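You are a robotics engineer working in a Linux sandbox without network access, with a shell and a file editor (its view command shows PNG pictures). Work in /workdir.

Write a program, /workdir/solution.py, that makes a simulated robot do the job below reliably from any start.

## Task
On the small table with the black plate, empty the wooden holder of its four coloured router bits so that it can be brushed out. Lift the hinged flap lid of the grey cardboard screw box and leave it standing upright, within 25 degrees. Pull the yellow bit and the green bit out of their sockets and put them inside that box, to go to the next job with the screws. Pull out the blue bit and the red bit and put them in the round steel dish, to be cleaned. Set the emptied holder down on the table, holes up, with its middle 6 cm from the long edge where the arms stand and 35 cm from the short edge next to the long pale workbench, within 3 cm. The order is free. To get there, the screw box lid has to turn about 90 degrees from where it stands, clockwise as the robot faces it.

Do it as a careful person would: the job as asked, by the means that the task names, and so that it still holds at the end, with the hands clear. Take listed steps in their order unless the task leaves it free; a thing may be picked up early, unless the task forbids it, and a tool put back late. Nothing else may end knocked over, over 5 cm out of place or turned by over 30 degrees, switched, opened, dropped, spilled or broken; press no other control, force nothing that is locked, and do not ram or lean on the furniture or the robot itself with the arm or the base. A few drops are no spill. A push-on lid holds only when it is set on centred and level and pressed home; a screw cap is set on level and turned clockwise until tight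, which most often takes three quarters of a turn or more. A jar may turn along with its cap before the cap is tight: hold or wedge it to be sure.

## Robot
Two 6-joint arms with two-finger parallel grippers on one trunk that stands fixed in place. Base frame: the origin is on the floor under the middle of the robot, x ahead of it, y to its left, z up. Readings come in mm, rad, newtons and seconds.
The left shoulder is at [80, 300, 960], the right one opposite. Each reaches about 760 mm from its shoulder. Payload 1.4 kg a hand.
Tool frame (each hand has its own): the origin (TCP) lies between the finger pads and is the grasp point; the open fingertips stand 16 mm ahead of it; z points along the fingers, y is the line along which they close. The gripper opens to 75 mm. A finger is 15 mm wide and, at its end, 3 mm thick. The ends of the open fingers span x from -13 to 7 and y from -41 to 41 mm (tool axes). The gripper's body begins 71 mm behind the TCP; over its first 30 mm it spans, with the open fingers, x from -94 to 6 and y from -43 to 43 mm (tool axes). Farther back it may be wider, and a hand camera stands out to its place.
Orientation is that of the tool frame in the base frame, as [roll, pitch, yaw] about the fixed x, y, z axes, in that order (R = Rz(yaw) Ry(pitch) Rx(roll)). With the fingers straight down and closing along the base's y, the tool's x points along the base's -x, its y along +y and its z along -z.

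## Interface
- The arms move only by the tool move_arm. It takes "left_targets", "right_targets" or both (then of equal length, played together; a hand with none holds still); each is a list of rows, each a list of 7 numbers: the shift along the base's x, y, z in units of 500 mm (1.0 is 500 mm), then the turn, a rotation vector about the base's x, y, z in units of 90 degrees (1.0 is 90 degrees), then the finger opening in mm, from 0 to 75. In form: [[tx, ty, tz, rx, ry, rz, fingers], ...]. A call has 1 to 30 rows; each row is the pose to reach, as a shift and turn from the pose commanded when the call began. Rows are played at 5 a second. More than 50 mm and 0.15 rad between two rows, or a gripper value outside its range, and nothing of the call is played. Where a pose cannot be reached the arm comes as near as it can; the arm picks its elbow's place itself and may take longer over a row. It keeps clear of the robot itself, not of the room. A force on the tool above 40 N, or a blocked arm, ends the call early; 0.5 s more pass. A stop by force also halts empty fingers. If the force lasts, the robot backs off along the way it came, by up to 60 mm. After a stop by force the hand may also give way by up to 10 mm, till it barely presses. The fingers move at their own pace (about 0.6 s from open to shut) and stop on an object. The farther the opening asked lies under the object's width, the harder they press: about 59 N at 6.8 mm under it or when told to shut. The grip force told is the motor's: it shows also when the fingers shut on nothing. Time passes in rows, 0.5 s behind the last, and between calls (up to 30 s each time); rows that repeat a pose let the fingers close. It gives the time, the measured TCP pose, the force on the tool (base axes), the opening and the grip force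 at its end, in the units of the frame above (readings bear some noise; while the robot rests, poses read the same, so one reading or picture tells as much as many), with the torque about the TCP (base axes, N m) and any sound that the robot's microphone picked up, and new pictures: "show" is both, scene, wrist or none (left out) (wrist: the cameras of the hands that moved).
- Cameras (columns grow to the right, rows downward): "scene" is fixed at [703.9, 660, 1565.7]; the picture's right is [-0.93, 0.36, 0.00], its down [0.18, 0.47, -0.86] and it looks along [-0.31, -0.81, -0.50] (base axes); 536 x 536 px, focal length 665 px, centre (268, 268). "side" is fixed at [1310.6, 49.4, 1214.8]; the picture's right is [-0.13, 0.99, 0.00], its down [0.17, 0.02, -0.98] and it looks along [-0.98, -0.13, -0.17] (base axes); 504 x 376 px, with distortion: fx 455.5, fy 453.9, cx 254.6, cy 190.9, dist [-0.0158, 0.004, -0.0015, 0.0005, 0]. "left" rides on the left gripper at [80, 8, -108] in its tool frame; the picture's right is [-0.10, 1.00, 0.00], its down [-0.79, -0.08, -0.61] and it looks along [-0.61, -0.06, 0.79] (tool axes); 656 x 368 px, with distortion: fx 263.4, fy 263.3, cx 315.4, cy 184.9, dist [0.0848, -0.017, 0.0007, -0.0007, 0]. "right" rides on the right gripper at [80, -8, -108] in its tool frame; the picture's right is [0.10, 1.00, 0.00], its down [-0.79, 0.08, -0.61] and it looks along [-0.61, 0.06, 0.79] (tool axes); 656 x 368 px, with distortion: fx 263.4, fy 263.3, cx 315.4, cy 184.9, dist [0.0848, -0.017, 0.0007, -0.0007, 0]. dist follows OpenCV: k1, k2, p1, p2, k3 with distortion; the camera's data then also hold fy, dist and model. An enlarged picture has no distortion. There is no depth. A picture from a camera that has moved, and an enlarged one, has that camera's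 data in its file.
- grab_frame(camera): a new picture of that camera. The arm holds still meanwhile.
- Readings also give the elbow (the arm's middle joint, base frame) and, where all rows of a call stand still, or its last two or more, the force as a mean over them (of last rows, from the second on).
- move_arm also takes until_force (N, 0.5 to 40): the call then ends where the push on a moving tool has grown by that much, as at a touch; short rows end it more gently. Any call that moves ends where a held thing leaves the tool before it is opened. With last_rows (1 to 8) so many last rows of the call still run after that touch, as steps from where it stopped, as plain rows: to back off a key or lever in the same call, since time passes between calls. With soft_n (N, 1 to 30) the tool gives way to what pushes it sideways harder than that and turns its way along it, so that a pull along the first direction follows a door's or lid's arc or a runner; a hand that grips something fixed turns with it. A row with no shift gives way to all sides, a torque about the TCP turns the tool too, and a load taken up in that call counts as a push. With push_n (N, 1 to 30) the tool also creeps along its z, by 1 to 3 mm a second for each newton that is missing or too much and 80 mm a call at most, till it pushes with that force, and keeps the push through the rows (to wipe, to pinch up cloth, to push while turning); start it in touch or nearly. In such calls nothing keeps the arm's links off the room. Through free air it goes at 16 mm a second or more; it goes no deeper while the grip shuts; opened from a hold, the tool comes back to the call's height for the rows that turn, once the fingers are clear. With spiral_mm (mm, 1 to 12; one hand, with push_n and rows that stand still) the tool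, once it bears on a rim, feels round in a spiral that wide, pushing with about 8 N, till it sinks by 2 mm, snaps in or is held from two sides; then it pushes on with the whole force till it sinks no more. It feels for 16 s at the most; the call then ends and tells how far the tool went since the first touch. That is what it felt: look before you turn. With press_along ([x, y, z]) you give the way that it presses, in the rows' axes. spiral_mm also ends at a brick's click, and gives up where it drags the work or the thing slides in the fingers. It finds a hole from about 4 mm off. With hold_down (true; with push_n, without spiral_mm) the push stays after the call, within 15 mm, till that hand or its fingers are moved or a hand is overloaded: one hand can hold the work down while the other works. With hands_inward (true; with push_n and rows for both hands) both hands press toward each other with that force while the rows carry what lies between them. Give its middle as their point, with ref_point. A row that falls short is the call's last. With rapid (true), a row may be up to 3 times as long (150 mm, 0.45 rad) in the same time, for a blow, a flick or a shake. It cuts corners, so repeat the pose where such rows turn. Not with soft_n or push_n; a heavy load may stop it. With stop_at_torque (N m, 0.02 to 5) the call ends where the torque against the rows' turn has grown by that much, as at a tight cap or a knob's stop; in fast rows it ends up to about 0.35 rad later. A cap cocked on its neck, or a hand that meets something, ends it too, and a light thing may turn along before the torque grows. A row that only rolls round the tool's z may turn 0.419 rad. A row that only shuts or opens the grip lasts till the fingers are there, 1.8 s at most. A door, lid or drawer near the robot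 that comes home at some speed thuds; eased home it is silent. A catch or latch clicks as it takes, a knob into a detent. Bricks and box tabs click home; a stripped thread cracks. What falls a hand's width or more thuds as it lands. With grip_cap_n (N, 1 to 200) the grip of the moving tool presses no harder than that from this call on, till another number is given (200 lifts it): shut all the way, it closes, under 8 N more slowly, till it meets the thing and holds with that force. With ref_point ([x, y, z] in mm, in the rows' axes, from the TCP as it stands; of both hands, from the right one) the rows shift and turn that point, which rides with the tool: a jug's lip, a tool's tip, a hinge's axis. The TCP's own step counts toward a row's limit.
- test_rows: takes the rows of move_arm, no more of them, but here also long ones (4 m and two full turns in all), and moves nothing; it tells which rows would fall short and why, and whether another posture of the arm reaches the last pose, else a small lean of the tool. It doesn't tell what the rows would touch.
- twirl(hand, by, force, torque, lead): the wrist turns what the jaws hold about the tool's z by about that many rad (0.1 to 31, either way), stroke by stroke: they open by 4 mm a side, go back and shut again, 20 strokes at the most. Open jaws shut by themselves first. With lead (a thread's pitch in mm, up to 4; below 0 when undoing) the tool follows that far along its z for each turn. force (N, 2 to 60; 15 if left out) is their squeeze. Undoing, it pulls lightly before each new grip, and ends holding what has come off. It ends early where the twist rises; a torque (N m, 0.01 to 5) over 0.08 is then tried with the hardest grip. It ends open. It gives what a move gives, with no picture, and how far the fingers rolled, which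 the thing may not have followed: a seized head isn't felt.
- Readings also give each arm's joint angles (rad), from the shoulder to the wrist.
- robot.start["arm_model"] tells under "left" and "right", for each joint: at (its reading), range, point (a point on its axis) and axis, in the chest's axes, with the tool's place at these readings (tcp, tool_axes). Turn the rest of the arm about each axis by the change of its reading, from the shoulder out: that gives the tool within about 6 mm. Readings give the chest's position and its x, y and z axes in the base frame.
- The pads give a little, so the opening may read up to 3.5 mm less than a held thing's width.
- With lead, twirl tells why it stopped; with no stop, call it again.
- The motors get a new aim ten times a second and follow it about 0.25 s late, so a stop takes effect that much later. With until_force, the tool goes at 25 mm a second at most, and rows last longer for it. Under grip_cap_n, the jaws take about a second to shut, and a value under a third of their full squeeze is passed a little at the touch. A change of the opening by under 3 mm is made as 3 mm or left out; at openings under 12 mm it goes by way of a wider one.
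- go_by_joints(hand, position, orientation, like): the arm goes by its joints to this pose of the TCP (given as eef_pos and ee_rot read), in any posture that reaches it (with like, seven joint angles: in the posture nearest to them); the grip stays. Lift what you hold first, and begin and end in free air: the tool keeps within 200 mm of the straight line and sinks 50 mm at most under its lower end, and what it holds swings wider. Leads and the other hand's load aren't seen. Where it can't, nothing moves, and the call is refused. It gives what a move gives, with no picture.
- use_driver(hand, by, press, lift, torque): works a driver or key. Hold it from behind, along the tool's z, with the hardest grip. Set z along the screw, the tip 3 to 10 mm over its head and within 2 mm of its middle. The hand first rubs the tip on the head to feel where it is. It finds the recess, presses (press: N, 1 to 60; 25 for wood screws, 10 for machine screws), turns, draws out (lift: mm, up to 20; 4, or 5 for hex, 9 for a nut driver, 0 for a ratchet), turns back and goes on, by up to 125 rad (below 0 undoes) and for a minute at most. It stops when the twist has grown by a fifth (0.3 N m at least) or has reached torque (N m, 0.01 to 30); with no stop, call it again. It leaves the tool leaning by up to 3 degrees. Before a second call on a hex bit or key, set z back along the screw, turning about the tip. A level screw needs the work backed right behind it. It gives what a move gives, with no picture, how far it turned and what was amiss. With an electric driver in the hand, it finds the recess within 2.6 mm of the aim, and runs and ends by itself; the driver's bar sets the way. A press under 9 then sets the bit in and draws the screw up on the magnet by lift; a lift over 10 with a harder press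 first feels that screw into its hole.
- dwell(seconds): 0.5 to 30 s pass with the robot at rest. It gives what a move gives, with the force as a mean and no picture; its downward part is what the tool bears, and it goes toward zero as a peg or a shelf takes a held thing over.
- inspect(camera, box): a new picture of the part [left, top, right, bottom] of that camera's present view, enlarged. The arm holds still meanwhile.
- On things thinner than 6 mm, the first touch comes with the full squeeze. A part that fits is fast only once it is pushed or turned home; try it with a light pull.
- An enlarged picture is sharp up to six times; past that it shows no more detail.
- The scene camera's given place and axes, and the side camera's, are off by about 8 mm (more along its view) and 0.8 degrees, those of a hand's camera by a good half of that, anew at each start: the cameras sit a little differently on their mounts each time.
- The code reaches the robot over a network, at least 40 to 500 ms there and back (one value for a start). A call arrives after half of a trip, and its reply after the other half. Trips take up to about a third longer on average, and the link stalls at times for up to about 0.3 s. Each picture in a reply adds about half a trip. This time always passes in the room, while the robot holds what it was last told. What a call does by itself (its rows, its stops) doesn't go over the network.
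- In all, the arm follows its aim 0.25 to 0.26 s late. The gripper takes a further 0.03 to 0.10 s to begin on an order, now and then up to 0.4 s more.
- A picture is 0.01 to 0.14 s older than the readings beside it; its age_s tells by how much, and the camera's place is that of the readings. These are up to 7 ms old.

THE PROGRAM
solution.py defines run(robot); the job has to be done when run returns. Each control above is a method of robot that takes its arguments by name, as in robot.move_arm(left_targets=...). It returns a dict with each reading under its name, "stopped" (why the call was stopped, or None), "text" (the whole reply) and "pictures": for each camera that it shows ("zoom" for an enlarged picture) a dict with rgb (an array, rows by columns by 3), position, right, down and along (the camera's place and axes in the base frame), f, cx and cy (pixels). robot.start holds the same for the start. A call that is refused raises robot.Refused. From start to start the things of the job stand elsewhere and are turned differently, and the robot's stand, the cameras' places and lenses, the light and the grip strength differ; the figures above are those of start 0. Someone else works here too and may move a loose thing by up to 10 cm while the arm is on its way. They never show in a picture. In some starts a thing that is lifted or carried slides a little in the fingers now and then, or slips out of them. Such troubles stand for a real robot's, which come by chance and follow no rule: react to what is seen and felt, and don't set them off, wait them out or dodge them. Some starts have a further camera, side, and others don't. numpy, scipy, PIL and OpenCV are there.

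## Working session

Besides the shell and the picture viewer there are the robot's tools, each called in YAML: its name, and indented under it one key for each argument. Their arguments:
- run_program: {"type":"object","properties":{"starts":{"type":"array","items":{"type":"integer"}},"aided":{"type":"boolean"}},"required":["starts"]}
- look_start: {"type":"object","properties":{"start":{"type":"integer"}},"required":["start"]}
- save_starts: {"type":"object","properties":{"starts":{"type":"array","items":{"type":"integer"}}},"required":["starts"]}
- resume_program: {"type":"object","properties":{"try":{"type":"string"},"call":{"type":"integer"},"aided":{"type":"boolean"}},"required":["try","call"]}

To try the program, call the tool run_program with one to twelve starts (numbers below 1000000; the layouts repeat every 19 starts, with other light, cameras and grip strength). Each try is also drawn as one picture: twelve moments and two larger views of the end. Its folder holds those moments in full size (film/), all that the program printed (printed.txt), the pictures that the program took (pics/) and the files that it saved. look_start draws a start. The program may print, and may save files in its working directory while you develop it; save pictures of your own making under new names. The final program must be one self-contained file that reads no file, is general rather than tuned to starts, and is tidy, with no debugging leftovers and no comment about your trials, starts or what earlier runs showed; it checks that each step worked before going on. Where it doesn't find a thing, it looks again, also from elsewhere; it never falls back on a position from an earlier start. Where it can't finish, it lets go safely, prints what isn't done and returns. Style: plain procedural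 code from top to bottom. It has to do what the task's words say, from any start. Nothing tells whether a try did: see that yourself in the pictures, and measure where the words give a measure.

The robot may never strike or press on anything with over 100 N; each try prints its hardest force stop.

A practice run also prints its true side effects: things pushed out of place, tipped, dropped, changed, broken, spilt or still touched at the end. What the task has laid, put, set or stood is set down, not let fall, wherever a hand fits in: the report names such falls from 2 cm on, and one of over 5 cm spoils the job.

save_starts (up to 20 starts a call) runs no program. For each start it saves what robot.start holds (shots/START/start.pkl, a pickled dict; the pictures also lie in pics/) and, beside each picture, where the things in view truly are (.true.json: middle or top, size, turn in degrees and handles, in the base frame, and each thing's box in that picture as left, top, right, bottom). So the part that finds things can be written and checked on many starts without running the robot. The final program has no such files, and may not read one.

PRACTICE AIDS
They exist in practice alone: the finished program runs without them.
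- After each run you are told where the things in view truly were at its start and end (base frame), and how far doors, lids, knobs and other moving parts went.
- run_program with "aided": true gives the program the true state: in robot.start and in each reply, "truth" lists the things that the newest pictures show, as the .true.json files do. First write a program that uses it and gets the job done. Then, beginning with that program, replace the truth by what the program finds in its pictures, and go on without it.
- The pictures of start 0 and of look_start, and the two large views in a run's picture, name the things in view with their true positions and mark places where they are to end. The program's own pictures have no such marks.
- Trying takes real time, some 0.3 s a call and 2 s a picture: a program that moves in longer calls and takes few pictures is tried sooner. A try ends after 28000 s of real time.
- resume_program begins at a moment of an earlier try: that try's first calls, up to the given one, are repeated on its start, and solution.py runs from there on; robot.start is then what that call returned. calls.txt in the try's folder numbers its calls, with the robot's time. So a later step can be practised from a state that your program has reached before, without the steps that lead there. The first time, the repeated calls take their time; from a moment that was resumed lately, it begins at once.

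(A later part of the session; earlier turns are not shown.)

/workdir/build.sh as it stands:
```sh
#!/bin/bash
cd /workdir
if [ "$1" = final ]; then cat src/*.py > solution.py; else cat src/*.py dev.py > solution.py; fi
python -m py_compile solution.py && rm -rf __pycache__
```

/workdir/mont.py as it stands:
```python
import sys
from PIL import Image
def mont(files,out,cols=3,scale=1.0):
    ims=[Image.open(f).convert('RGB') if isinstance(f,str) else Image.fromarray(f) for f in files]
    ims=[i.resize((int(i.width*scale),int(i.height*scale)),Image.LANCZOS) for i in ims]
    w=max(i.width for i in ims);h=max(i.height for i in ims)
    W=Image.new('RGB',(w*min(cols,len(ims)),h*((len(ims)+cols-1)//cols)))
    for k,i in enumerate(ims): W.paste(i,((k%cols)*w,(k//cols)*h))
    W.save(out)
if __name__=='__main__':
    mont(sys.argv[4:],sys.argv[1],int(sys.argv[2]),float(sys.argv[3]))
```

```bash
cd /workdir && cat src/d_motion.py src/e_plan.py
```

```text
# ---------------------------------------------------------------- moving the arms

# How far each joint stays behind its command, by its friction.
FRICTION = np.array([4, 13, 10, 8, 4, 4]) / 1000
JOINT_ROOM = 0.05
LIMB_RADIUS = 39


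def reach(arm, poses):
    """The joint readings at which the tool has these poses, and the room left to their limits."""
    joints = inverse(arm["hand"], arm["base"] @ poses) - arm["offsets"]
    return joints, np.minimum(joints - JOINT_LOW, JOINT_HIGH - joints).min(-1)


def pose_at(arm, joints):
    return np.linalg.inv(arm["base"]) @ forward(arm["hand"], joints + arm["offsets"])[0]


def tool_pose(arm):
    return pose_at(arm, arm["joints"])


def note(arm, reply):
    arm["joints"] = np.delete(reply[arm["hand"] + "_joint angles"], 2)
    arm["gap"] = reply[arm["hand"] + "_finger_gap"]


def recalibrate(arm, pose):
    """Fits the table's place and the joints' offsets to the poses at which the tool was seen."""
    arm["sightings"] = arm["sightings"][-15:] + [(arm["joints"], pose)]
    joints, poses = map(np.array, zip(*arm["sightings"]))
    weights = np.append(np.ones(len(joints) - 1), 6)[:, None]
    spreads = np.array([10, 10, 10, 0.015, 0.015, 0.015, 0.01, 0.01, 0.01, 0.03, 0.03, 0.03])

    def misfit(numbers):
        change = numbers * spreads
        arm["base"] = arm["first base"] @ frame([*TABLE / 2, 0]) @ frame(change[:3], change[3:6]) @ frame([*-TABLE / 2, 0])
        arm["offsets"] = change[6:]
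        expected = pose_at(arm, joints)
        errors = np.hstack([(expected - poses)[:, :3, 3] / 3, turn_between(poses, expected) / 0.015])
        return np.append(errors * weights, numbers)

    misfit(least_squares(misfit, np.zeros(12)).x)


def surroundings(arm, world, but=()):
    return obstacles(world, but) + CLUTTER + arm["neighbour"]


def clearance(arm, poses, balls, solids, enough, slack=0):
    """For each pose, how far the balls and the forearm keep from the solids and the table.

    The table counts as lower by the slack.
    """
    limb = forward(arm["hand"], inverse(arm["hand"], arm["base"] @ poses))[1]
    points = np.concatenate([apply(poses, balls[:, :3]), apply(np.linalg.inv(arm["base"]), limb)], -2)
    radii = np.append(balls[:, 3], np.full(limb.shape[-2], LIMB_RADIUS))
    return np.minimum(distances(points, radii, solids, enough), points[..., 2] - radii + slack).min(-1)


def subdivide(arm, corners, step):
    """Joint angles along a way, so that the tool goes at most this many mm from one to the next."""
    path = []
    for start, end in zip(corners, corners[1:]):
        poses = forward(arm["hand"], np.linspace(start, end, 11))[0]
        lengths = np.maximum(np.linalg.norm(np.diff(poses[:, :3, 3], axis=0), axis=1),
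                             np.linalg.norm(turn_between(poses[:-1], poses[1:]), axis=1) * 320)
        path.extend(np.linspace(start, end, int(10 * lengths.max() / step) + 2)[1:])


def play(robot, arm, commands):
    """Plays these joint angles as rows, and sees that the arm gets there with what it holds."""
    hand, commands = arm["hand"], subdivide(arm, [arm["command"], *commands], 45)
    for part in np.array_split(commands, (len(commands) + 21) // 22):
        start, poses = forward(hand, arm["command"])[0], forward(hand, part)[0]
        rows = np.column_stack([(poses - start)[:, :3, 3] / 500, turn_between(start, poses) / (np.pi / 2),
                                np.full(len(part), arm["opening"])])
        reply = robot.move_arm(**{hand + "_targets": rows.tolist()})
        note(arm, reply)
        arm["command"] = part[-1]
        slipped = arm["load"] and arm["gap"] < 6
        if reply["stopped"] or np.abs(arm["joints"] - part[-1]).max() > 0.1:
            arm["command"] = arm["target"] = arm["joints"]
            raise Trouble(f"the {hand} arm stopped short: {reply['stopped']}")
        if slipped:
            arm["target"] = arm["command"]
            raise Trouble(f"the {hand} hand has lost its hold")


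def drive(robot, arm, corners, step):
    """Moves through these joint angles, leading each joint by as much as it will lag."""
    path = subdivide(arm, [arm["target"], *corners], step)
    lead, commands = arm["command"] - arm["target"], []
    sag = lead - lead.clip(-FRICTION, FRICTION) if arm["load"] else 0
    for joints, change in zip(path, np.diff(path, axis=0, prepend=[arm["target"]])):
        lead = np.clip(lead + 6 * change, sag - FRICTION, sag + FRICTION)
        commands.append(joints + lead)
    arm["target"] = path[-1]
    play(robot, arm, commands)


def settle(robot, arm, tolerance):
    """Nudges the joints that have come to rest beside their target."""
    for nudges in range(4):
        miss = np.linalg.norm((pose_at(arm, arm["target"]) - tool_pose(arm))[:3, 3])
        if miss < tolerance or nudges == 3:
            break
        error = arm["target"] - arm["joints"]
        sense = np.sign(error)
        lead = sense * np.clip(sense * (arm["command"] - arm["joints"]), FRICTION, 2.5 * FRICTION)
        play(robot, arm, [np.where(np.abs(error) > 0.0018, arm["target"] + lead, arm["command"])])
    if miss > 10:
        raise Trouble(f"the {arm['hand']} arm is held {miss:.0f} mm off its way")


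def follow(robot, arm, poses, step=10):
    joints, room = reach(arm, np.asarray(poses))
    if room.min() < 0:
        raise Trouble("the way has got out of reach")
    drive(robot, arm, joints, step)


def set_fingers(robot, arm, opening):
    if opening != arm["opening"]:
        arm["opening"] = opening
        play(robot, arm, [arm["command"]] * 3)


def balls_of(arm):
    """The hand as it is now, with what it holds."""
    balls = hand_balls(max(arm["gap"], arm["opening"]))
    return np.vstack([balls, load_balls(*arm["load"])]) if arm["load"] else balls


def travel(robot, arm, world, goal):
    """Goes to these joint angles through free air, in as low an arch as clears all things."""
    balls, solids = balls_of(arm), surroundings(arm, world, arm["load"][:1])

    def raised(joints, lift):
        straight, room = reach(arm, shifted(pose_at(arm, joints), lift * UP))
        return straight if room > 0.02 else joints - np.array([0, lift / 500, 0, 0, 0, 0])

    start, best = arm["target"], (-np.inf, [])
    for first, second in sorted(grid(*[(0, 30, 60, 100, 150)] * 2), key=sum):
        corners = [raised(start, first)] * bool(first) + [raised(goal, second)] * bool(second) + [goal]
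        poses = pose_at(arm, np.vstack([start, subdivide(arm, [start, *corners], 12)]))
        gaps, places = clearance(arm, poses, balls, solids, 25), poses[:, :3, 3]
        wanted = [gaps[end] - 2 + 0.2 * np.linalg.norm(places - places[end], axis=1) for end in (0, -1)]
        spare = (gaps - np.minimum(np.minimum(*wanted), 20)).min()
        best = max(best, (spare, corners), key=lambda each: each[0])
        if spare >= 0:
            break
    drive(robot, arm, best[1], 32)


# ---------------------------------------------------------------- planning

# The point of the pads that takes a thing, and the end of the shut fingers, in the tool's frame.
PAD = np.array([-3.0, 0.0, 3.0])
TIP = np.array([1.0, 0.0, 16.0])


def attitudes(arm, point, pitches, swings, rolls):
    """The tool's attitudes near a point, from lists of angles in degrees."""
    pitch, swing, roll = np.radians(grid(pitches, swings, rolls)).T
    x, y, _ = point - apply(np.linalg.inv(arm["base"]), [60, 300 * SIDE[arm["hand"]], 960])
    return attitude(np.arctan2(y, x) - 0.25 * np.sin(swing), pitch, swing, roll)


def at(turns, point, targets):
    """The attitudes, shifted so that the tool's own point lies at the targets."""
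    return frame(targets - turns[..., :3, :3] @ point) @ turns


def lifted(poses, heights):
    return frame(np.multiply.outer(heights, UP)) @ poses


def choose(arm, ways, merits, tests, margin):
    """Of many ways, each a row of tool poses, the best one as a plan, or None.

    A test is (which poses, balls, solids, slack). A way loses merit for coming closer to a
    solid or the table than the margin, and for bringing a joint near to its limit.
    """
    room = reach(arm, ways)[1].min(-1)
    merits = np.where(room > JOINT_ROOM, merits - 20 * np.maximum(0.2 - room, 0), -np.inf)
    order, best, best_merit = np.argsort(-merits), None, -np.inf
    for batch in np.array_split(order, len(order) // 150 + 1):
        totals, gaps = merits[batch], np.full(len(batch), margin)
        for which, balls, solids, slack in tests:
            batch, totals, gaps = (each[totals > best_merit] for each in (batch, totals, gaps))
            if len(batch):
                gaps = np.minimum(gaps, clearance(arm, ways[batch][:, which], balls, solids, margin, slack).min(-1))
                totals = np.where(gaps > 0, merits[batch] - 30 * (1 - gaps / margin) ** 2, -np.inf)
        if totals.max(initial=-np.inf) > best_merit:
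            best, best_merit = batch[totals.argmax()], totals.max()
    return None if best is None else {"arm": arm, "way": ways[best], "merit": best_merit}


def width_of(name):
    return 44.0 if name == "holder" else 2 * max(radius for _, radius in BITS[name]["head"])


def plan_grips(arm, world, name):
    """The best way to grip a bit or the holder for each slant of the fingers, best first."""
    pose, solids, plans = pose_of(world, name), surroundings(arm, world, [name]), []
    loose = name in BITS and name not in world["socketed"]
    opening = width_of(name) + (24 if name == "holder" else 18 if loose else 11)
    balls, floor = hand_balls(opening), ground(without(world, [name]), pose[None, :3, 3])[0] * loose
    if name == "holder":
        point, headings, slants = 19 * UP, np.radians([90, 270]), range(-60, 61, 10)
    elif loose:
        point, headings, slants = 46 * UP, np.radians(range(0, 360, 6)), range(-165, 166, 15)
    else:
        point, headings, slants = BITS[name]["grip"] * UP, np.radians(range(0, 360, 6)), range(15, 66, 10)
    for slant in slants:
        grips = pose @ at(attitude(headings, np.radians(slant)), PAD, point)
        rise = np.maximum(floor + 1 - lowest(grips, balls[balls[:, 2] > 0]), 0)
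        grips = lifted(grips, rise)
        ways = np.stack([lifted(grips @ frame([0, 0, -40]), 10), lifted(grips @ frame([0, 0, -20]), 5),
                         grips, lifted(grips, 20), lifted(grips, 45)], 1)
        merits = np.where(rise < 14, -rise - (0 if loose else abs(slant) / 30), -np.inf)
        walls = [body for body in solids if body[0][:, 2].max() > floor + 1]
        tests = [(slice(0, 3), balls, walls, 7), (slice(3, 5), hand_balls(width_of(name)), walls, 0)]
        plan = choose(arm, ways, merits, tests, 7)
        if plan:
            plans.append({**plan, "thing": name, "key": 2, "opening": opening})
    return sorted(plans, key=lambda plan: -plan["merit"])


def plan_laying(arm, world, colour, grip, goal):
    """The best way to lay a bit, held in this grip, into the dish or the box, or on the table."""
    floor, rim, spots = {
        "dish": (DISH_FLOOR, DISH_HEIGHT, np.vstack([np.zeros(3), ring(16, 0, count=6)[1:]])),
        "box": (SCREW_LEVEL, BOX_HEIGHT, grid((-18, -6, 6, 18), (-10, 0, 10), [0])),
        "table": (0, 20, grid((110, 170, 230), range(150, 451, 75), [0]))}[goal]
    middle = apply(pose_of(world, goal), spots.mean(0))
    turns = attitudes(arm, middle, range(20, 91, 7), range(-60, 61, 20), range(-110, 111, 22))
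    centre, opening = apply(grip, 32 * UP), width_of(colour) + 12
    load, balls = load_balls(colour, grip), hand_balls(opening)
    ends = at(turns[:, None], centre, apply(pose_of(world, goal), spots)).reshape(-1, 4, 4)
    rest = floor + 2 - np.minimum(lowest(ends, load), lowest(ends, balls[balls[:, 2] > 0]) - 3)
    ends = np.concatenate([lifted(ends, rest + extra) for extra in (0, 7, 15, 25)])
    fall = apply(ends, apply(grip, 38 * UP))[:, 2] - floor - 9
    rise = np.maximum(rim + 10 - lowest(ends, load), 30)
    ways = np.stack([lifted(ends, share * rise) for share in (1, 0.6, 0.3, 0)], 1)
    off_centre = np.hypot(*(apply(ends, centre) - middle)[:, :2].T)
    merits = np.where(fall < 42, -0.25 * fall - 0.6 * np.maximum(fall - 17, 0) - 0.08 * off_centre, -np.inf)
    walls = [body for body in surroundings(arm, world, [colour]) if body[0][:, 2].max() > floor + 1]
    tests = [([3], load, walls, 10), ([3], balls, walls, 10), (slice(0, 3), np.vstack([load, balls]), walls, 10)]
    plan = choose(arm, ways, merits, tests, 9)
    return plan and {**plan, "thing": goal, "key": 3, "opening": opening}


def plan_standing(arm, world, grip, spots):
    """The best way to stand the holder, held in this grip, on one of these spots."""
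    spot, heading = (np.array(each) for each in zip(*itertools.product(spots, np.radians(range(-180, 180, 5)))))
    ends = frame(np.pad(spot, [(0, 0), (0, 1)]), np.outer(heading, UP)) @ np.linalg.inv(grip)
    ways = np.stack([lifted(ends, height) for height in (35, 15, 5, 0)], 1)
    turned = np.degrees(np.arccos(np.cos(heading - world["places"]["holder"][2])))
    merits = -0.15 * turned - 10 * (turned > 22) - np.hypot(*(spot - HOLDER_GOAL).T) / 3
    solids = surroundings(arm, world, ["holder"])
    tests = [(slice(0, 4), hand_balls(68), solids, 6), ([3], load_balls("holder", grip), solids, 10)]
    plan = choose(arm, ways, merits, tests, 8)
    return plan and {**plan, "thing": "table", "key": 3, "opening": 68}


def plan_put(arm, world, name, grip):
    if name == "holder":
        return plan_standing(arm, world, grip, HOLDER_GOAL + grid((0, -9), (0, -9, 9)))
    return plan_laying(arm, world, name, grip, BITS[name]["goal"])


def plan_carry(arms, world, name):
    """The grip, by either arm, with which a thing is best taken up and put where it belongs."""
    best, best_merit = None, -np.inf
    for arm, handicap in zip(arms, (0, 6)):
        for plan in plan_grips(arm, world, name)[:7]:
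            if plan["merit"] - handicap > best_merit:
                put = plan_put(arm, world, name, np.linalg.inv(plan["way"][2]) @ pose_of(world, name))
                if put and plan["merit"] + put["merit"] - handicap > best_merit:
                    best, best_merit = plan, plan["merit"] + put["merit"] - handicap
    return best


def plan_lid(arm, world, goal):
    """The best way to push the lid round to this angle with the tips of the shut fingers."""
    place = world["places"]["box"]
    sense = np.sign(goal - place[3])
    angles = np.linspace(place[3], goal, int(abs(goal - place[3]) / 0.2) + 2)
    lids = np.array([parts(world, "box", [*place[:3], angle])[1][1] for angle in angles])
    edge_middle = apply(lids[0], [90, 0, 0])
    turns = attitudes(arm, edge_middle, range(10, 101, 10), range(-80, 81, 10), range(-110, 111, 22))
    turns = turns[reach(arm, at(turns, TIP, edge_middle))[1] > -0.2]
    balls, ways, merits = hand_balls(0), [], []
    for across, edge in ((-24, LID_LENGTH - 2), (0, LID_LENGTH - 5), (24, LID_LENGTH - 1)):
        way, sinks = [], []
        for lid, depth in zip(lids, np.interp(angles, [0, 0.6], [11, 20])):
            tips = at(turns, TIP, apply(lid, [edge - depth, across, 0]))
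            along, aside, above = np.moveaxis(apply(np.linalg.inv(lid) @ tips, balls[:, :3]), -1, 0)
            swept = (along - balls[:, 3] < edge + 1) & (along > -20) & (np.abs(aside) - balls[:, 3] < 42)
            sinks.append(np.where(swept, sense * above + balls[:, 3], 0).max(-1))
            way.append(frame(np.outer(-sense * sinks[-1], lid[:3, 2])) @ tips)
        start = shifted(way[0], -4 * sense * lids[0, :3, 2])
        back = shifted(way[-1], -15 * sense * lids[-1, :3, 2])
        outside = [shifted(start, 32 * lids[0, :3, 0] + 10 * UP), shifted(start, 16 * lids[0, :3, 0])]
        ways.append(np.stack([*outside, start, *way, back, shifted(back, 35 * lids[-1, :3, 0])], 1))
        deepest = np.max(sinks, axis=0)
        merits.append(np.where(deepest < 45, -0.6 * sinks[0] - 0.15 * deepest, -np.inf))
    solids = surroundings(arm, world, ["lid"])
    tests = [([2], balls, solids, 0), ([0], balls, surroundings(arm, world), 0), (slice(1, None), balls, solids, 0)]
    plan = choose(arm, np.concatenate(ways), np.concatenate(merits), tests, 8)
    return plan and {**plan, "thing": "box", "key": 2}


def plan_close_view(arm, world, pose):
    """A pose in free air near this one, from which the hand's camera sees where the fingers go."""
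    back, aside, rise = grid((30, 55, 80, 110, 140), (0, 20, 45), (0, 20, 45, 75)).T
    poses = lifted(pose @ frame(np.column_stack([aside, 0 * back, -back])), rise)
    x, y, z = apply(np.linalg.inv(poses @ arm["mount"]), apply(pose, PAD)).T
    merits = -40 * np.abs(y / z + 0.25) - 5 * np.abs(x / z) - (back + aside + rise) / 25
    return choose(arm, poses[:, None], merits, [([0], balls_of(arm), surroundings(arm, world, arm["load"][:1]), 0)], 25)


def plan_overview(arm, world, point):
    """A pose well above the things, from which the hand's camera looks steeply at a point."""
    turns = attitudes(arm, point, range(10, 81, 10), range(-40, 41, 20), range(-90, 91, 30))
    sight = unit(np.array([0, -0.3, 1]))
    poses = np.concatenate([at(turns, apply(arm["mount"], distance * sight), point) for distance in (280, 330)])
    steepness = -(poses @ arm["mount"])[:, 2, :3] @ sight
    merits = 10 * steepness - np.abs(reach(arm, poses)[0] - arm["target"]).max(1) + RANDOM.random(len(poses))
    return choose(arm, poses[:, None], merits, [([0], balls_of(arm), surroundings(arm, world, arm["load"][:1]), 0)], 60)
```

```bash
cd /workdir && cat src/f_look.py
```

```text
# ---------------------------------------------------------------- keeping track of the things

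# How far a fit may change each number of a thing's place, and the match that counts as found.
SPREADS = {"box": (4, 4, 0.05, 0.05), "holder": (4, 4, 0.05), "dish": (4, 4, 0.001),
           **dict.fromkeys(BITS, (4, 4, 0.12, 1, 0.05))}
FOUND = 0.5


def called(name):
    return f"the {name} bit" if name in BITS else f"the {name}"


def scene_view(robot, world, place=None):
    """A new picture from the scene camera; with a place, an enlarged one of what is around it."""
    known = world["scene"]
    if place is None:
        picture = robot.grab_frame(camera="scene")["pictures"]["scene"]
    else:
        size, point = np.array(known["seen"].shape[::-1]), np.array([place[0], place[1], 50])
        half = size * min(135 * known["f"] / np.linalg.norm(known["pose"][:3, 3] - point) / size[1], 0.5)
        middle = np.clip(project(known, point), half, size - half)
        box = [int(value) for value in (*(middle - half), *(middle + half))]
        picture = robot.inspect(camera="scene", box=box)["pictures"]["zoom"]
    view = make_view(picture, np.linalg.inv(world["table"]) @ camera_pose(picture))
    view["white"] = known["white"]
    balance(view, world)
    return view


def colour_spots(view, world, colour):
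    """The spots where a lying bit's head would show as this colour does, likeliest first."""
    xs, ys = np.arange(0, TABLE[0], 4), np.arange(0, TABLE[1], 4)
    spots = grid(xs, ys, [9])
    spots[:, 2] += ground(world, spots)
    shade = colour_maps(cv2.GaussianBlur(view["image"], (0, 0), 0.8), view["white"])[colour]
    strength = sample(shade, project(view, spots).reshape(len(xs), len(ys), 2)).ravel()
    strength[strength > 0] *= visible(view, spots[strength > 0], obstacles(without(world, [colour])))
    strength = cv2.GaussianBlur(strength.reshape(len(xs), len(ys)), (0, 0), 1.2)
    peaks = ((strength == cv2.dilate(strength, np.ones((9, 9)))) & (strength > 0.15)).ravel()
    return spots[peaks][np.argsort(-strength.ravel()[peaks])][:4]


def shows_in_goal(view, world, colour):
    return over(world, BITS[colour]["goal"], colour_spots(view, world, colour)).any()


def shows_in_socket(view, world, colour):
    whole = {**without(world, [colour]), "socketed": [*world["socketed"], colour]}
    points = apply(pose_of(whole, colour), SHAPES[colour]["patches"][colour])
    points = points[visible(view, points, obstacles(whole))]
    if len(points) < 4:
        return False
    return colour_maps(sample(view["image"], project(view, points)[None]), view["white"])[colour].mean() > 0.25


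def guesses(world, name, spots, step):
    """Places of a thing on these spots, turned every way that it can be."""
    last = world["places"].get(name, np.zeros(len(SPREADS[name])))
    turns = {"dish": [0], "holder": np.arange(-np.pi / 2, np.pi / 2, step)}.get(name, np.arange(0, 2 * np.pi, step))
    if name in BITS:
        slope = np.arctan2(width_of(name) / 2 - 6, 50)
        heights = ground(without(world, [name]), np.pad(np.array(spots)[:, :2], [(0, 0), (0, 1)])) + 6 + 35 * slope
        return [np.array([*spot[:2], turn, height, np.pi / 2 - slope])
                for spot, height in zip(spots, heights) for turn in turns]
    return [np.array([*spot[:2], last[2] + turn, *last[3:]]) for spot in spots for turn in turns]


def fit_best(view, world, name, places):
    """Fits a thing to the picture from each of these places; keeps the best if it is good."""
    best, best_match = None, FOUND
    for place in places:
        trial = {**world, "places": {**world["places"], name: place}}
        fitted, matches = refine(dict(view), trial, (0.01, 1e-5), {name: SPREADS[name]}, (8, 5, 3, 2))
        if name in matches and matches[name][0] > best_match:
            best, best_match = fitted[name], matches[name][0]
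    if best is not None:
        world["places"][name] = best
    return best is not None


def fit_lid(view, world):
    """Finds the angle of the lid, whatever it is, on a box that stands where it stood."""
    places = [np.append(world["places"]["box"][:3], angle) for angle in np.arange(0, 2.65, 0.04)]
    return fit_best(view, world, "box", search(view, world, "box", places, 4, 2))


def find_in(view, world, name, enlarge=None):
    """Looks for a thing all over the table, then closer at the likeliest spots."""
    if name in BITS:
        candidates = colour_spots(view, world, name)
    else:
        pitch = 150 if enlarge else 75
        spots = grid(np.arange(pitch / 2, TABLE[0], pitch), np.arange(pitch / 2, TABLE[1], pitch), [30])
        if name in world["places"]:
            spots = spots[np.hypot(*(spots[:, :2] - world["places"][name][:2]).T) < 110 + pitch]
        spots = spots if enlarge else spots[in_picture(view, spots)]
        candidates = search(view, world, name, guesses(world, name, spots, 0.175), pitch / 2, 4)
    for place in candidates:
        close = enlarge(place) if enlarge else view
        if fit_best(close, world, name, search(close, world, name, guesses(world, name, [place], 0.08), 28, 2)):
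            return True
    return False


def find_in_scene(robot, world, name):
    return find_in(scene_view(robot, world), world, name, lambda place: scene_view(robot, world, place))


def register(view, world, expected, doubt):
    """Fits a hand camera's pose and the things' places; gives the mean match first."""
    view["pose"] = expected
    balance(view, world)
    aim(view, world, 4 * doubt, 0.014 * doubt, (8, 4, 4, 4, 2, 2, 1) if doubt > 1 else (4, 4, 2, 2, 1))
    balance(view, world)
    places, matches = refine(view, world, (6, 0.02), {name: SPREADS[name] for name in world["places"]})
    mean = sum(match * count for match, count in matches.values()) / (sum(count for _, count in matches.values()) + 3)
    return mean, view["pose"], places, matches


def look(robot, arm, world):
    """Takes a picture with a hand's camera, and learns from it where the hand and the things are.

    Things that are missing from their places are searched for. Returns the view, or None if it
    made no sense, and the names of the things that it shows.
    """
    picture = robot.grab_frame(camera=arm["hand"])["pictures"][arm["hand"]]
    if arm["mount match"] < 0.75:
        mount, match = find_mount(picture, arm)
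        if match > arm["mount match"]:
            arm["mount"], arm["mount match"] = mount, match
    view = make_view(picture, arm["mount"])
    mask_out(view, hand_solids(arm["gap"]))
    if arm["load"]:
        mask_out(view, moved(arm["load"][1], SHAPES[arm["load"][0]]["solids"]))
    standing, expected = without(world, arm["load"][:1]), tool_pose(arm) @ arm["mount"]
    doubt = 1 if arm["sightings"] else 3
    fits = {None: register(view, standing, expected, doubt)}
    if any(match < FOUND for match, _ in fits[None][3].values()):
        for name in fits[None][3].keys() - {"table"}:
            fits[name] = register(view, without(standing, [name]), expected, doubt)
    missing = max(fits, key=lambda name: fits[name][0])
    mean, view["pose"], places, matches = fits[missing]
    if mean < FOUND - 0.03:
        return None, set()
    recalibrate(arm, view["pose"] @ np.linalg.inv(arm["mount"]))
    seen = {name for name, (match, _) in matches.items() if match > FOUND}
    world["places"].update({name: places[name] for name in seen - {"table"}})
    if missing:
        if missing == "box" and fit_lid(view, world) or find_in(view, world, missing):
            seen.add(missing)
        else:
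            find_in_scene(robot, world, missing)
    return view, seen


def look_at(robot, arm, world, point):
    """Looks at a point from well above."""
    plan = plan_overview(arm, world, np.array(point, float))
    if plan is None:
        return None, set()
    travel(robot, arm, world, reach(arm, plan["way"][0])[0])
    return look(robot, arm, world)


def views_from_above(robot, arm, world, near):
    """Views of the whole table from a hand's camera, beginning near a place."""
    spots = grid((130, 320), (110, 290, 470))
    for spot in [near, *sorted(spots, key=lambda spot: np.hypot(*(spot - near)))]:
        view, _ = look_at(robot, arm, world, [*spot, 20])
        if view is not None:
            yield view


def find(robot, arm, world, name):
    """Finds the box, the dish or the holder anew, from the scene camera or else from above."""
    near = world["places"].get(name, TABLE / 2)[:2]
    if not (find_in_scene(robot, world, name)
            or any(find_in(view, world, name) for view in views_from_above(robot, arm, world, near))):
        raise Trouble(f"{called(name)} was not found")


def find_bit(robot, arm, world, colour, near):
    """Finds a bit in its socket, in its goal or lying about, and says whether it did."""
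    world["places"].pop(colour, None)
    for view in views_from_above(robot, arm, world, near):
        if shows_in_socket(view, world, colour):
            world["socketed"].append(colour)
        elif shows_in_goal(view, world, colour):
            world["done"].add(colour)
        elif not find_in(view, world, colour):
            continue
        return True
    return find_in_scene(robot, world, colour)


def survey(robot):
    """Finds the table in the scene camera's picture, and what can be seen of the things on it."""
    world, picture = {"places": {}, "socketed": list(BITS), "done": set()}, robot.start["pictures"]["scene"]
    for _ in range(3):
        view = world["scene"] = make_view(picture, camera_pose(picture))
        view["pose"] = np.linalg.inv(search_table(view)) @ view["pose"]
        balance(view, world)
        aim(view, world, 12, 0.015, (4, 2, 2, 1, 1))
        if refine(view, world, (15, 0.02), {})[1].get("table", [0])[0] > FOUND - 0.05:
            break
        picture = robot.grab_frame(camera="scene")["pictures"]["scene"]
    else:
        raise Trouble("the table was not found")
    world["table"] = camera_pose(picture) @ np.linalg.inv(view["pose"])
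    for name in ("dish", "holder", "box"):
        find_in_scene(robot, world, name)
    return world
```

```bash
cd /workdir && cat src/g_job.py dev.py
```

```text
# ---------------------------------------------------------------- the job

STEPS = {"red": "the red bit into the dish", "blue": "the blue bit into the dish",
         "lid": "the lid upright", "green": "the green bit into the box",
         "yellow": "the yellow bit into the box", "holder": "the holder to its place"}
UPRIGHT = np.pi / 2
LID_TOLERANCE = np.radians(14)
HOLDER_TOLERANCE = 18


def wake_arms(robot, world):
    """Draws both arms back from the table's edge, to where they wait while the other works."""
    arms = []
    for hand in SIDE:
        arm = {"hand": hand, "first base": world["table"], "base": world["table"], "offsets": np.zeros(6),
               "sightings": [], "load": (), "opening": 75}
        note(arm, robot.start)
        arm["command"] = arm["target"] = arm["joints"]
        arm["mount"], arm["mount match"] = find_mount(robot.start["pictures"][hand], arm)
        follow(robot, arm, [shifted(tool_pose(arm), [-50, 0, 70])], 25)
        arm["home"] = arm["target"]
        arms.append(arm)
    for arm, other in zip(arms, arms[::-1]):
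        arm["neighbour"] = moved(tool_pose(other), [block((-140, 110), (-65, 65), (-260, 20))])
    return arms


def park(robot, arm, world):
    if np.abs(arm["target"] - arm["home"]).max() > 0.01:
        travel(robot, arm, world, arm["home"])


def bring_in(robot, arms, arm, world):
    """Gives an arm the table to itself; the first time, its hand sees the table from well above."""
    for other in arms:
        if other is not arm:
            park(robot, other, world)
    for _ in range(3):
        if not arm["sightings"]:
            look_at(robot, arm, world, [170, 350 + 130 * SIDE[arm["hand"]], 0])
    if not arm["sightings"]:
        raise Trouble(f"the {arm['hand']} hand's camera does not make out the table")


def approach(robot, arms, world, make_plan):
    """Plans a move, goes near and looks, until the plan fits what is seen; then goes to its start."""
    unseen = 0
    for _ in range(5):
        plan = make_plan()
        if plan is None:
            raise Trouble("there is no way to reach it")
        arm, name, key = plan["arm"], plan["thing"], plan["way"][plan["key"]]
        thing = "holder" if name in world["socketed"] else name
        places, before = dict(world["places"]), pose_of(world, name)
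        bring_in(robot, arms, arm, world)
        viewpoint = plan_close_view(arm, world, key)
        if viewpoint and unseen < 2:
            travel(robot, arm, world, reach(arm, viewpoint["way"][0])[0])
            _, seen = look(robot, arm, world)
        else:
            _, seen = look_at(robot, arm, world, key[:3, 3])
        if thing not in seen:
            unseen += 1
            if thing in BITS:
                raise Trouble(f"{called(thing)} is not where it lay")
            if thing != "table":
                find(robot, arm, world, thing)
            continue
        plan["way"] = pose_of(world, name) @ np.linalg.inv(before) @ plan["way"]
        changes = [np.abs(world["places"][each] - places[each]) / SPREADS[each] for each in places if each != "dish"]
        changes.append(np.abs(world["places"]["dish"] - places["dish"])[:2] / 4)
        if np.concatenate(changes).max() < 2.5 and reach(arm, plan["way"])[1].min() > 0.01:
            return plan
    raise Trouble("what is seen does not settle")


def go_to_start(robot, plan, world):
    travel(robot, plan["arm"], world, reach(plan["arm"], plan["way"][0])[0])


def take_up(robot, arms, world, name):
    plan = approach(robot, arms, world, lambda: plan_carry(arms, world, name))
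    arm, way = plan["arm"], plan["way"]
    set_fingers(robot, arm, plan["opening"])
    go_to_start(robot, plan, world)
    follow(robot, arm, way[1:3])
    settle(robot, arm, 1.5)
    set_fingers(robot, arm, 0)
    if not (41 if name == "holder" else 10) - 2 < arm["gap"] < width_of(name) + 4:
        set_fingers(robot, arm, plan["opening"])
        follow(robot, arm, way[1::-1])
        raise Trouble(f"the grip missed {called(name)}")
    grip = np.linalg.inv(tool_pose(arm)) @ pose_of(world, name)
    arm["load"] = name, shifted(grip, [0, -apply(grip, 19 * UP if name == "holder" else 48 * UP)[1], 0])
    if name in world["socketed"]:
        world["socketed"].remove(name)
    elif name in BITS:
        del world["places"][name]
    follow(robot, arm, way[3:])


def let_go(robot, plan, world):
    """Lowers what a hand holds along a plan's way, opens the fingers and draws them away."""
    arm, way = plan["arm"], plan["way"]
    name, grip = arm["load"]
    go_to_start(robot, plan, world)
    settle(robot, arm, 4)
    follow(robot, arm, way[1:])
    if tool_pose(arm)[2, 3] > way[-1, 2, 3] + 3:
        follow(robot, arm, [lifted(way[-1], way[-1, 2, 3] - tool_pose(arm)[2, 3])])
    arm["load"] = ()
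    if name == "holder":
        pose = tool_pose(arm) @ grip
        world["places"][name] = np.array([*pose[:2, 3], np.arctan2(pose[1, 0], pose[0, 0])])
    set_fingers(robot, arm, plan["opening"])
    follow(robot, arm, way[-2::-1])


def holder_in_place(world):
    return np.hypot(*(world["places"]["holder"][:2] - HOLDER_GOAL)) < HOLDER_TOLERANCE


def lid_upright(world):
    return abs(world["places"]["box"][3] - UPRIGHT) < LID_TOLERANCE


def carry(robot, arms, world, name):
    """Takes a bit to the dish or the box, or the holder to its place, and sees that it is there."""
    if not any(arm["load"] for arm in arms):
        take_up(robot, arms, world, name)
    arm = next(arm for arm in arms if arm["load"])
    let_go(robot, approach(robot, arms, world, lambda: plan_put(arm, world, *arm["load"])), world)
    view, seen = look(robot, arm, world)
    if name == "holder":
        if name not in seen:
            find(robot, arm, world, name)
        if not holder_in_place(world):
            raise Trouble("the holder stands beside its place")
    elif view is None or not shows_in_goal(view, world, name):
        if find_bit(robot, arm, world, name, world["places"][BITS[name]["goal"]][:2]):
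            return
        print(f"{called(name)} was let go in the {BITS[name]['goal']} and is nowhere else to be seen")
    world["done"].add(name)


def check_lid(robot, arm, world):
    for _ in range(3):
        view, _ = look_at(robot, arm, world, apply(pose_of(world, "box"), [-35, 0, 85]))
        if view is not None and fit_lid(view, world):
            return
    find(robot, arm, world, "box")


def stand_lid(robot, arms, world):
    """Hooks the fingertips under the lid's edge and swings it up, or back if it is too far open."""
    def make_plan():
        overshoot = np.radians(4) * np.sign(UPRIGHT - world["places"]["box"][3])
        return plan_lid(arms[0], world, UPRIGHT + overshoot) or plan_lid(arms[1], world, UPRIGHT + overshoot)

    plan = approach(robot, arms, world, make_plan)
    arm, way = plan["arm"], plan["way"]
    set_fingers(robot, arm, 0)
    go_to_start(robot, plan, world)
    follow(robot, arm, way[1:2])
    settle(robot, arm, 2.5)
    follow(robot, arm, way[2:], 8)
    world["places"]["box"] = np.append(world["places"]["box"][:3], UPRIGHT)
    check_lid(robot, arm, world)
    if not lid_upright(world):
        raise Trouble(f"the lid stands at {np.degrees(world['places']['box'][3]):.0f} degrees")
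    world["done"].add("lid")


def recover(robot, arms, world, step):
    """After a step has gone wrong: draws clear, and finds out where things are now."""
    arm = max(arms, key=lambda arm: np.abs(arm["target"] - arm["home"]).max())
    near = np.clip(tool_pose(arm)[:2, 3], 60, TABLE - 60)
    if arm["load"]:
        note(arm, robot.dwell(seconds=2))
        if arm["gap"] > 6:
            look_at(robot, arm, world, [*near, 20])
            return
        arm["load"] = ()
    elif arm["opening"] == 0 and arm["gap"] > 6:
        set_fingers(robot, arm, min(arm["gap"] + 12, 75))
    if step == "lid":
        check_lid(robot, arm, world)
    elif step == "holder":
        if step not in look_at(robot, arm, world, [*near, 20])[1]:
            find(robot, arm, world, step)
    else:
        if step in world["socketed"]:
            world["socketed"].remove(step)
        if not find_bit(robot, arm, world, step, near):
            print(f"{called(step)} is nowhere to be seen")


def set_aside(robot, arms, world):
    """Puts whatever a hand still holds on a free part of the table."""
    for arm in arms:
        if arm["load"]:
            name, grip = arm["load"]
            plan = (plan_standing(arm, world, grip, grid(range(50, 251, 50), range(100, 551, 50)))
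                    if name == "holder" else plan_laying(arm, world, name, grip, "table"))
            if plan is None:
                raise Trouble(f"there is no room to put {called(name)} down")
            let_go(robot, plan, world)
            recover(robot, arms, world, name)


def can_begin(world, step):
    if step == "holder":
        return not world["socketed"]
    if step == "lid":
        return True
    known = step in world["socketed"] or step in world["places"]
    return known and (BITS[step]["goal"] == "dish" or "lid" in world["done"])


def attempt(robot, arms, world, step):
    """Tries a step a few times, and leaves the hands empty."""
    for _ in range(4):
        if step in world["done"] or not (any(arm["load"] for arm in arms) or can_begin(world, step)):
            break
        try:
            if step == "lid":
                stand_lid(robot, arms, world)
            else:
                carry(robot, arms, world, step)
        except (Trouble, robot.Refused) as trouble:
            print(f"{STEPS[step]}: {trouble}")
            recover(robot, arms, world, step)
    set_aside(robot, arms, world)


def review(robot, arms, world):
    """Sees from above whether the lid still stands and the holder is still in its place."""
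    arm = arms[0]
    bring_in(robot, arms, arm, world)
    check_lid(robot, arm, world)
    if "holder" not in look_at(robot, arm, world, [*world["places"]["holder"][:2], 15])[1]:
        find(robot, arm, world, "holder")
    world["done"] -= {"lid", "holder"}
    if lid_upright(world):
        world["done"].add("lid")
    if holder_in_place(world) and not world["socketed"]:
        world["done"].add("holder")


def run(robot):
    world, arms = {"done": set()}, []
    try:
        world = survey(robot)
        arms = wake_arms(robot, world)
        bring_in(robot, arms, arms[0], world)
        for name in ("dish", "holder", "box"):
            if name not in world["places"]:
                find(robot, arms[0], world, name)
        for _ in range(3):
            for step in STEPS:
                attempt(robot, arms, world, step)
            review(robot, arms, world)
            if len(world["done"]) == len(STEPS):
                break
    except (Trouble, robot.Refused) as trouble:
        print(f"giving up: {trouble}")
    try:
        set_aside(robot, arms, world)
        for arm in arms:
            park(robot, arm, world)
    except (Trouble, robot.Refused) as trouble:
        print(f"the arms could not be drawn back: {trouble}")
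    undone = [text for step, text in STEPS.items() if step not in world["done"]]
    print("not done: " + "; ".join(undone) if undone else "all done")


# ---- development hooks
import pickle, time, traceback, builtins
np.set_printoptions(precision=1, suppress=True, linewidth=220)
_log = open('log.txt', 'w'); _rec = []; _state = {'truth': {}, 't': 0, 'n': 0}
def L(*a): builtins.print('%6.1f' % _state['t'], '#%d' % _state['n'], *a, file=_log, flush=True)
def print(*a): L('PRINT', *a); builtins.print(*a)
_NAMES = {'flush trim router bit': 'green', 'cove router bit': 'yellow', 'dovetail router bit': 'blue', 'straight router bit': 'red', 'router bit holder': 'holder', 'screw box': 'box', 'screw box lid': 'lid', 'steel parts dish': 'dish'}
def _truth(o):
    for t in o.get('truth') or []:
        if t['name'] == 'router table front edge': _state['O'] = np.array(t['top']) - [40, 350, 0]
        if t['name'] in _NAMES:
            n = _NAMES[t['name']]; old = _state['truth'].get(n); _state['truth'][n] = t
            key = lambda t: (t.get('centre'), t.get('yaw'), t.get('tilt'), t.get('now'))
            if old and key(old) != key(t): L('   truth', n, np.array(t['centre']) - _state.get('O', 0), 'yaw', t.get('yaw'), 'tilt', t.get('tilt'), 'now', t.get('now'))
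class _Robot:
    def __init__(s, r): s.r = r; s.start = r.start; s.Refused = r.Refused; _truth(r.start)
    def __getattr__(s, name):
        def call(**kw):
            o = getattr(s.r, name)(**kw); _state['n'] += 1; _state['t'] = o.get('t', _state['t']); _state['o'] = o
            extra = [l for l in o['text'].split('\n') if l.strip() and not l.startswith(('left_', 'right_', 'chest', 't:', 'right joints', 'left joints'))]
            if name == 'move_arm' and (extra or o['stopped']): L('   !!', o['stopped'], extra)
            _truth(o)
            if kw.get('camera') in SIDE: _state['pic'] = o['pictures']
            return o
        return call
def _q(arm, pose):
    q = reach(arm, pose)[0]; return 'p%.0f s%.0f r%.0f' % (180 - np.degrees(q[1:4].sum()), np.degrees(q[4]) - 90, np.degrees(q[5]))
def _wrap(name, after):
    f = globals()[name]
    def g(*a, **k):
        pre = _state['pre'] = (tool_pose(a[1]), pickle.dumps((a[1], {k: v for k, v in a[2].items() if k != 'scene'}))) if name == 'look' else None
        t0 = time.process_time(); r = f(*a, **k); after(r, a, pre, time.process_time() - t0); return r
    globals()[name] = g
def _errs(world):
    T = _state['truth']; O = _state.get('O'); out = []
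    for n, p in world['places'].items():
        out.append('%s %s' % (n, np.r_[p[:2], np.degrees(p[2:4])] if n not in T or O is None else np.r_[p[:2] - (np.array(T[n]['centre']) - O)[:2], np.degrees(p[2:4])]))
    return ' '.join(out)
def _look(r, a, pre, dt):
    view, seen = r; arm = a[1]; now = tool_pose(arm)
    if view is not None: now = view['pose'] @ np.linalg.inv(arm['mount'])
    L('look', arm['hand'], 'at', now[:3, 3], 'surprise', (now - pre[0])[:3, 3], np.degrees(turn_between(pre[0], now)), 'FAILED' if view is None else ''.join(sorted(n[0] for n in seen)), ' || '.join(_state.pop('regs')), _errs(a[2]))
    _rec.append({'n': _state['n'], 'picture': _state['pic'], 'before': pre[1], 'pose': now @ arm['mount'], 'tool': now, 'joints': arm['joints'], 'places': {k: v.copy() for k, v in a[2]['places'].items()}, 'truth': dict(_state['truth']), 'O': _state.get('O'), 'ok': view is not None})
_wrap('register', lambda r, a, p, dt: _state.setdefault('regs', []).append('%.2f: ' % r[0] + ' '.join('%s%.2f/%d' % (n[0], *q) for n, q in r[3].items())))
def _drive(tag):
    def h(r, a, pre, dt):
        arm = a[1]; o = _state['o']
        L(' ', tag, arm['hand'], tool_pose(arm)[:3, 3], 'err', (tool_pose(arm) - pose_at(arm, arm['target']))[:3, 3], 'gap', arm['gap'], 'F', o.get(arm['hand'] + '_contact_force'))
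    return h
_wrap('look', _look)
for _n in ('follow', 'settle', 'set_fingers', 'travel'): _wrap(_n, _drive(_n))
def _plan(p): return p and '%s %s %.1f %s' % (p['arm']['hand'], p['thing'], p['merit'], _q(p['arm'], p['way'][p['key']]))
_wrap('plan_carry', lambda r, a, p, dt: L('plan_carry', _plan(r), '%.0fs' % dt))
_wrap('find_in', lambda r, a, p, dt: L('find_in', a[2], 'f%.0f' % a[0]['f'], r, _errs(a[1]), '%.0fs' % dt))
_wrap('fit_lid', lambda r, a, p, dt: L('fit_lid', r, '%.1f' % np.degrees(a[1]['places']['box'][3]), 'true', _state['truth'].get('lid', {}).get('now')))
_wrap('find_mount', lambda r, a, p, dt: L('mount', r[0][:3, 3], '%.2f' % r[1]))
_wrap('approach', lambda r, a, p, dt: L('approach', _plan(r)))
_wrap('shows_in_goal', lambda r, a, p, dt: L('in_goal', a[2], r))
_wrap('shows_in_socket', lambda r, a, p, dt: L('in_socket', a[2], r))
_plays = []
_wrap('play', lambda r, a, p, dt: _plays.append((a[1]['hand'], np.array(a[2]), a[1]['target'], a[1]['joints'], a[1]['load'][:1], _state['o'][a[1]['hand'] + '_eef_pos'], _state['o'][a[1]['hand'] + '_ee_rot'])))
_run = run
def run(robot):
    try: _run(_Robot(robot))
    except Exception: L(traceback.format_exc()); raise
    finally: pickle.dump(_rec, open('rec.pkl', 'wb')); pickle.dump(_plays, open('plays.pkl', 'wb'))
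```

```bash
cd /workdir && ./build.sh && cat tv.py t6.py
```

```text
import pickle,json,glob,sys,time
for f in sorted(glob.glob('src/*.py')): exec(compile(open(f).read(),f,'exec'))
from mont import mont
np.set_printoptions(precision=2,suppress=True,linewidth=200)
def start(s):
    T={}
    for f in glob.glob(f'shots/{s}/pics/*.true.json'):
        for t in json.load(open(f))['things']: T[t['name']]=t
    return pickle.load(open(f'shots/{s}/start.pkl','rb')),T
def true_places(T,O=None):
    if O is None: O=np.array(T['router table front edge']['top'])-[40,350,0]
    g=lambda n:list(np.array(T[n]['centre'][:2])-O[:2]);P={}
    if 'screw box' in T: P['box']=np.array(g('screw box')+[np.radians(T['screw box']['yaw']-90),np.radians(T.get('screw box lid',{}).get('now',0))])
    if 'router bit holder' in T: P['holder']=np.array(g('router bit holder')+[np.radians(T['router bit holder']['yaw']+90)])
    if 'steel parts dish' in T: P['dish']=np.array(g('steel parts dish')+[0])
    return O,P
def torgb(view):
    l,a,b=np.moveaxis(view['image'],-1,0);g=l-(a-b)/3
    return np.clip(np.exp(np.dstack([g+a,g,g-b]))-12,0,255).astype('u1')
def draw(view,world,S=1,gamma=0.75):
    im=cv2.resize((255*(torgb(view)/255.)**gamma).astype('u1'),None,fx=S,fy=S,interpolation=cv2.INTER_CUBIC)
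    pieces=[p for n in ['table',*world['places']] for p in parts(world,n)]
    pts,ch,w=template(view,pieces,obstacles(world))
    for u,c in zip(project(view,pts),ch):
        if c<DIRECTIONS: cv2.circle(im,tuple(int(x) for x in ((u+.5)*S-.5)*8),8,(0,255,255),-1,cv2.LINE_AA,3)
    return im
from PIL import Image
def load(f):
    p=json.load(open(f+'.json'));p['rgb']=np.array(Image.open(f+'.png').convert('RGB'));return p
def readpose(o,hand):
    return frame(o[hand+'_eef_pos'],Rotation.from_euler('xyz',o[hand+'_ee_rot']).as_rotvec())
def drawE(view,E,S=1,gamma=0.6,r=6):
    im=cv2.resize((255*(torgb(view)/255.)**gamma).astype('u1'),None,fx=S,fy=S,interpolation=cv2.INTER_CUBIC)
    for u in project(view,E[:,:3]): cv2.circle(im,tuple(int(x) for x in ((u+.5)*S-.5)*8),r,(255,0,0),-1,cv2.LINE_AA,3)
    return im
def rec_view(r):
    arm,w=pickle.loads(r['before']);pic=r['picture'][arm['hand']]
    v=make_view(pic,arm['mount']);mask_out(v,hand_solids(arm['gap']))
    if arm['load']: mask_out(v,moved(arm['load'][1],SHAPES[arm['load'][0]]['solids']))
    v['pose']=r['pose'];T=r['truth'];O=r['O'];P={}
    if O is not None:
        g=lambda n:list(np.array(T[n]['centre'][:2])-O[:2])
        P['box']=np.array(g('box')+[np.radians(T['box']['yaw']-90),np.radians(T['lid']['now'])]);P['holder']=np.array(g('holder')+[np.radians(T['holder']['yaw']+90)]);P['dish']=np.array(g('dish')+[0])
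        if arm['load'][:1]==('holder',): del P['holder']
    else: P=r['places']
    w=dict(w,places=P);balance(v,w)
    return v,w,arm
exec(open('tv.py').read())
def desc(p):
    if p is None: return 'NONE'
    arm=p['arm'];q=reach(arm,p['way'][p['key']])[0];return '%s m%.0f p%.0f s%.0f r%.0f'%(arm['hand'][0],p['merit'],180-np.degrees(q[1:4].sum()),np.degrees(q[4])-90,np.degrees(q[5]))
def setup(s):
    st,T=start(s);O,P=true_places(T)
    w={'places':P,'socketed':list(BITS)};arms=[{'hand':h,'base':frame(O),'offsets':np.zeros(6)} for h in('right','left')]
    for a,o in zip(arms,arms[::-1]):
        a['neighbour']=moved(shifted(pose_at(o,np.delete(st[o['hand']+'_joint angles'],2)),[-50,0,70]),[block((-140,110),(-65,65),(-260,20))])
    return w,arms
if __name__=='__main__':
  for s in map(int,sys.argv[1:]):
    w,arms=setup(s);P=w['places'];out=[]
    for n in ('red','blue','lid','green','yellow'):
        if n=='lid':
            p=plan_lid(arms[0],w,1.64);out.append('LID '+desc(p));P['box'][3]=1.6
        else:
            g=plan_carry(arms,w,n)
            out.append(n[0]+' '+(desc(g)[:5]+' > '+desc(plan_put(g['arm'],w,n,np.linalg.inv(g['way'][2])@pose_of(w,n))) if g else 'NONE'))
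            w['socketed'].remove(n)
    print(s,' | '.join(out),flush=True)
```

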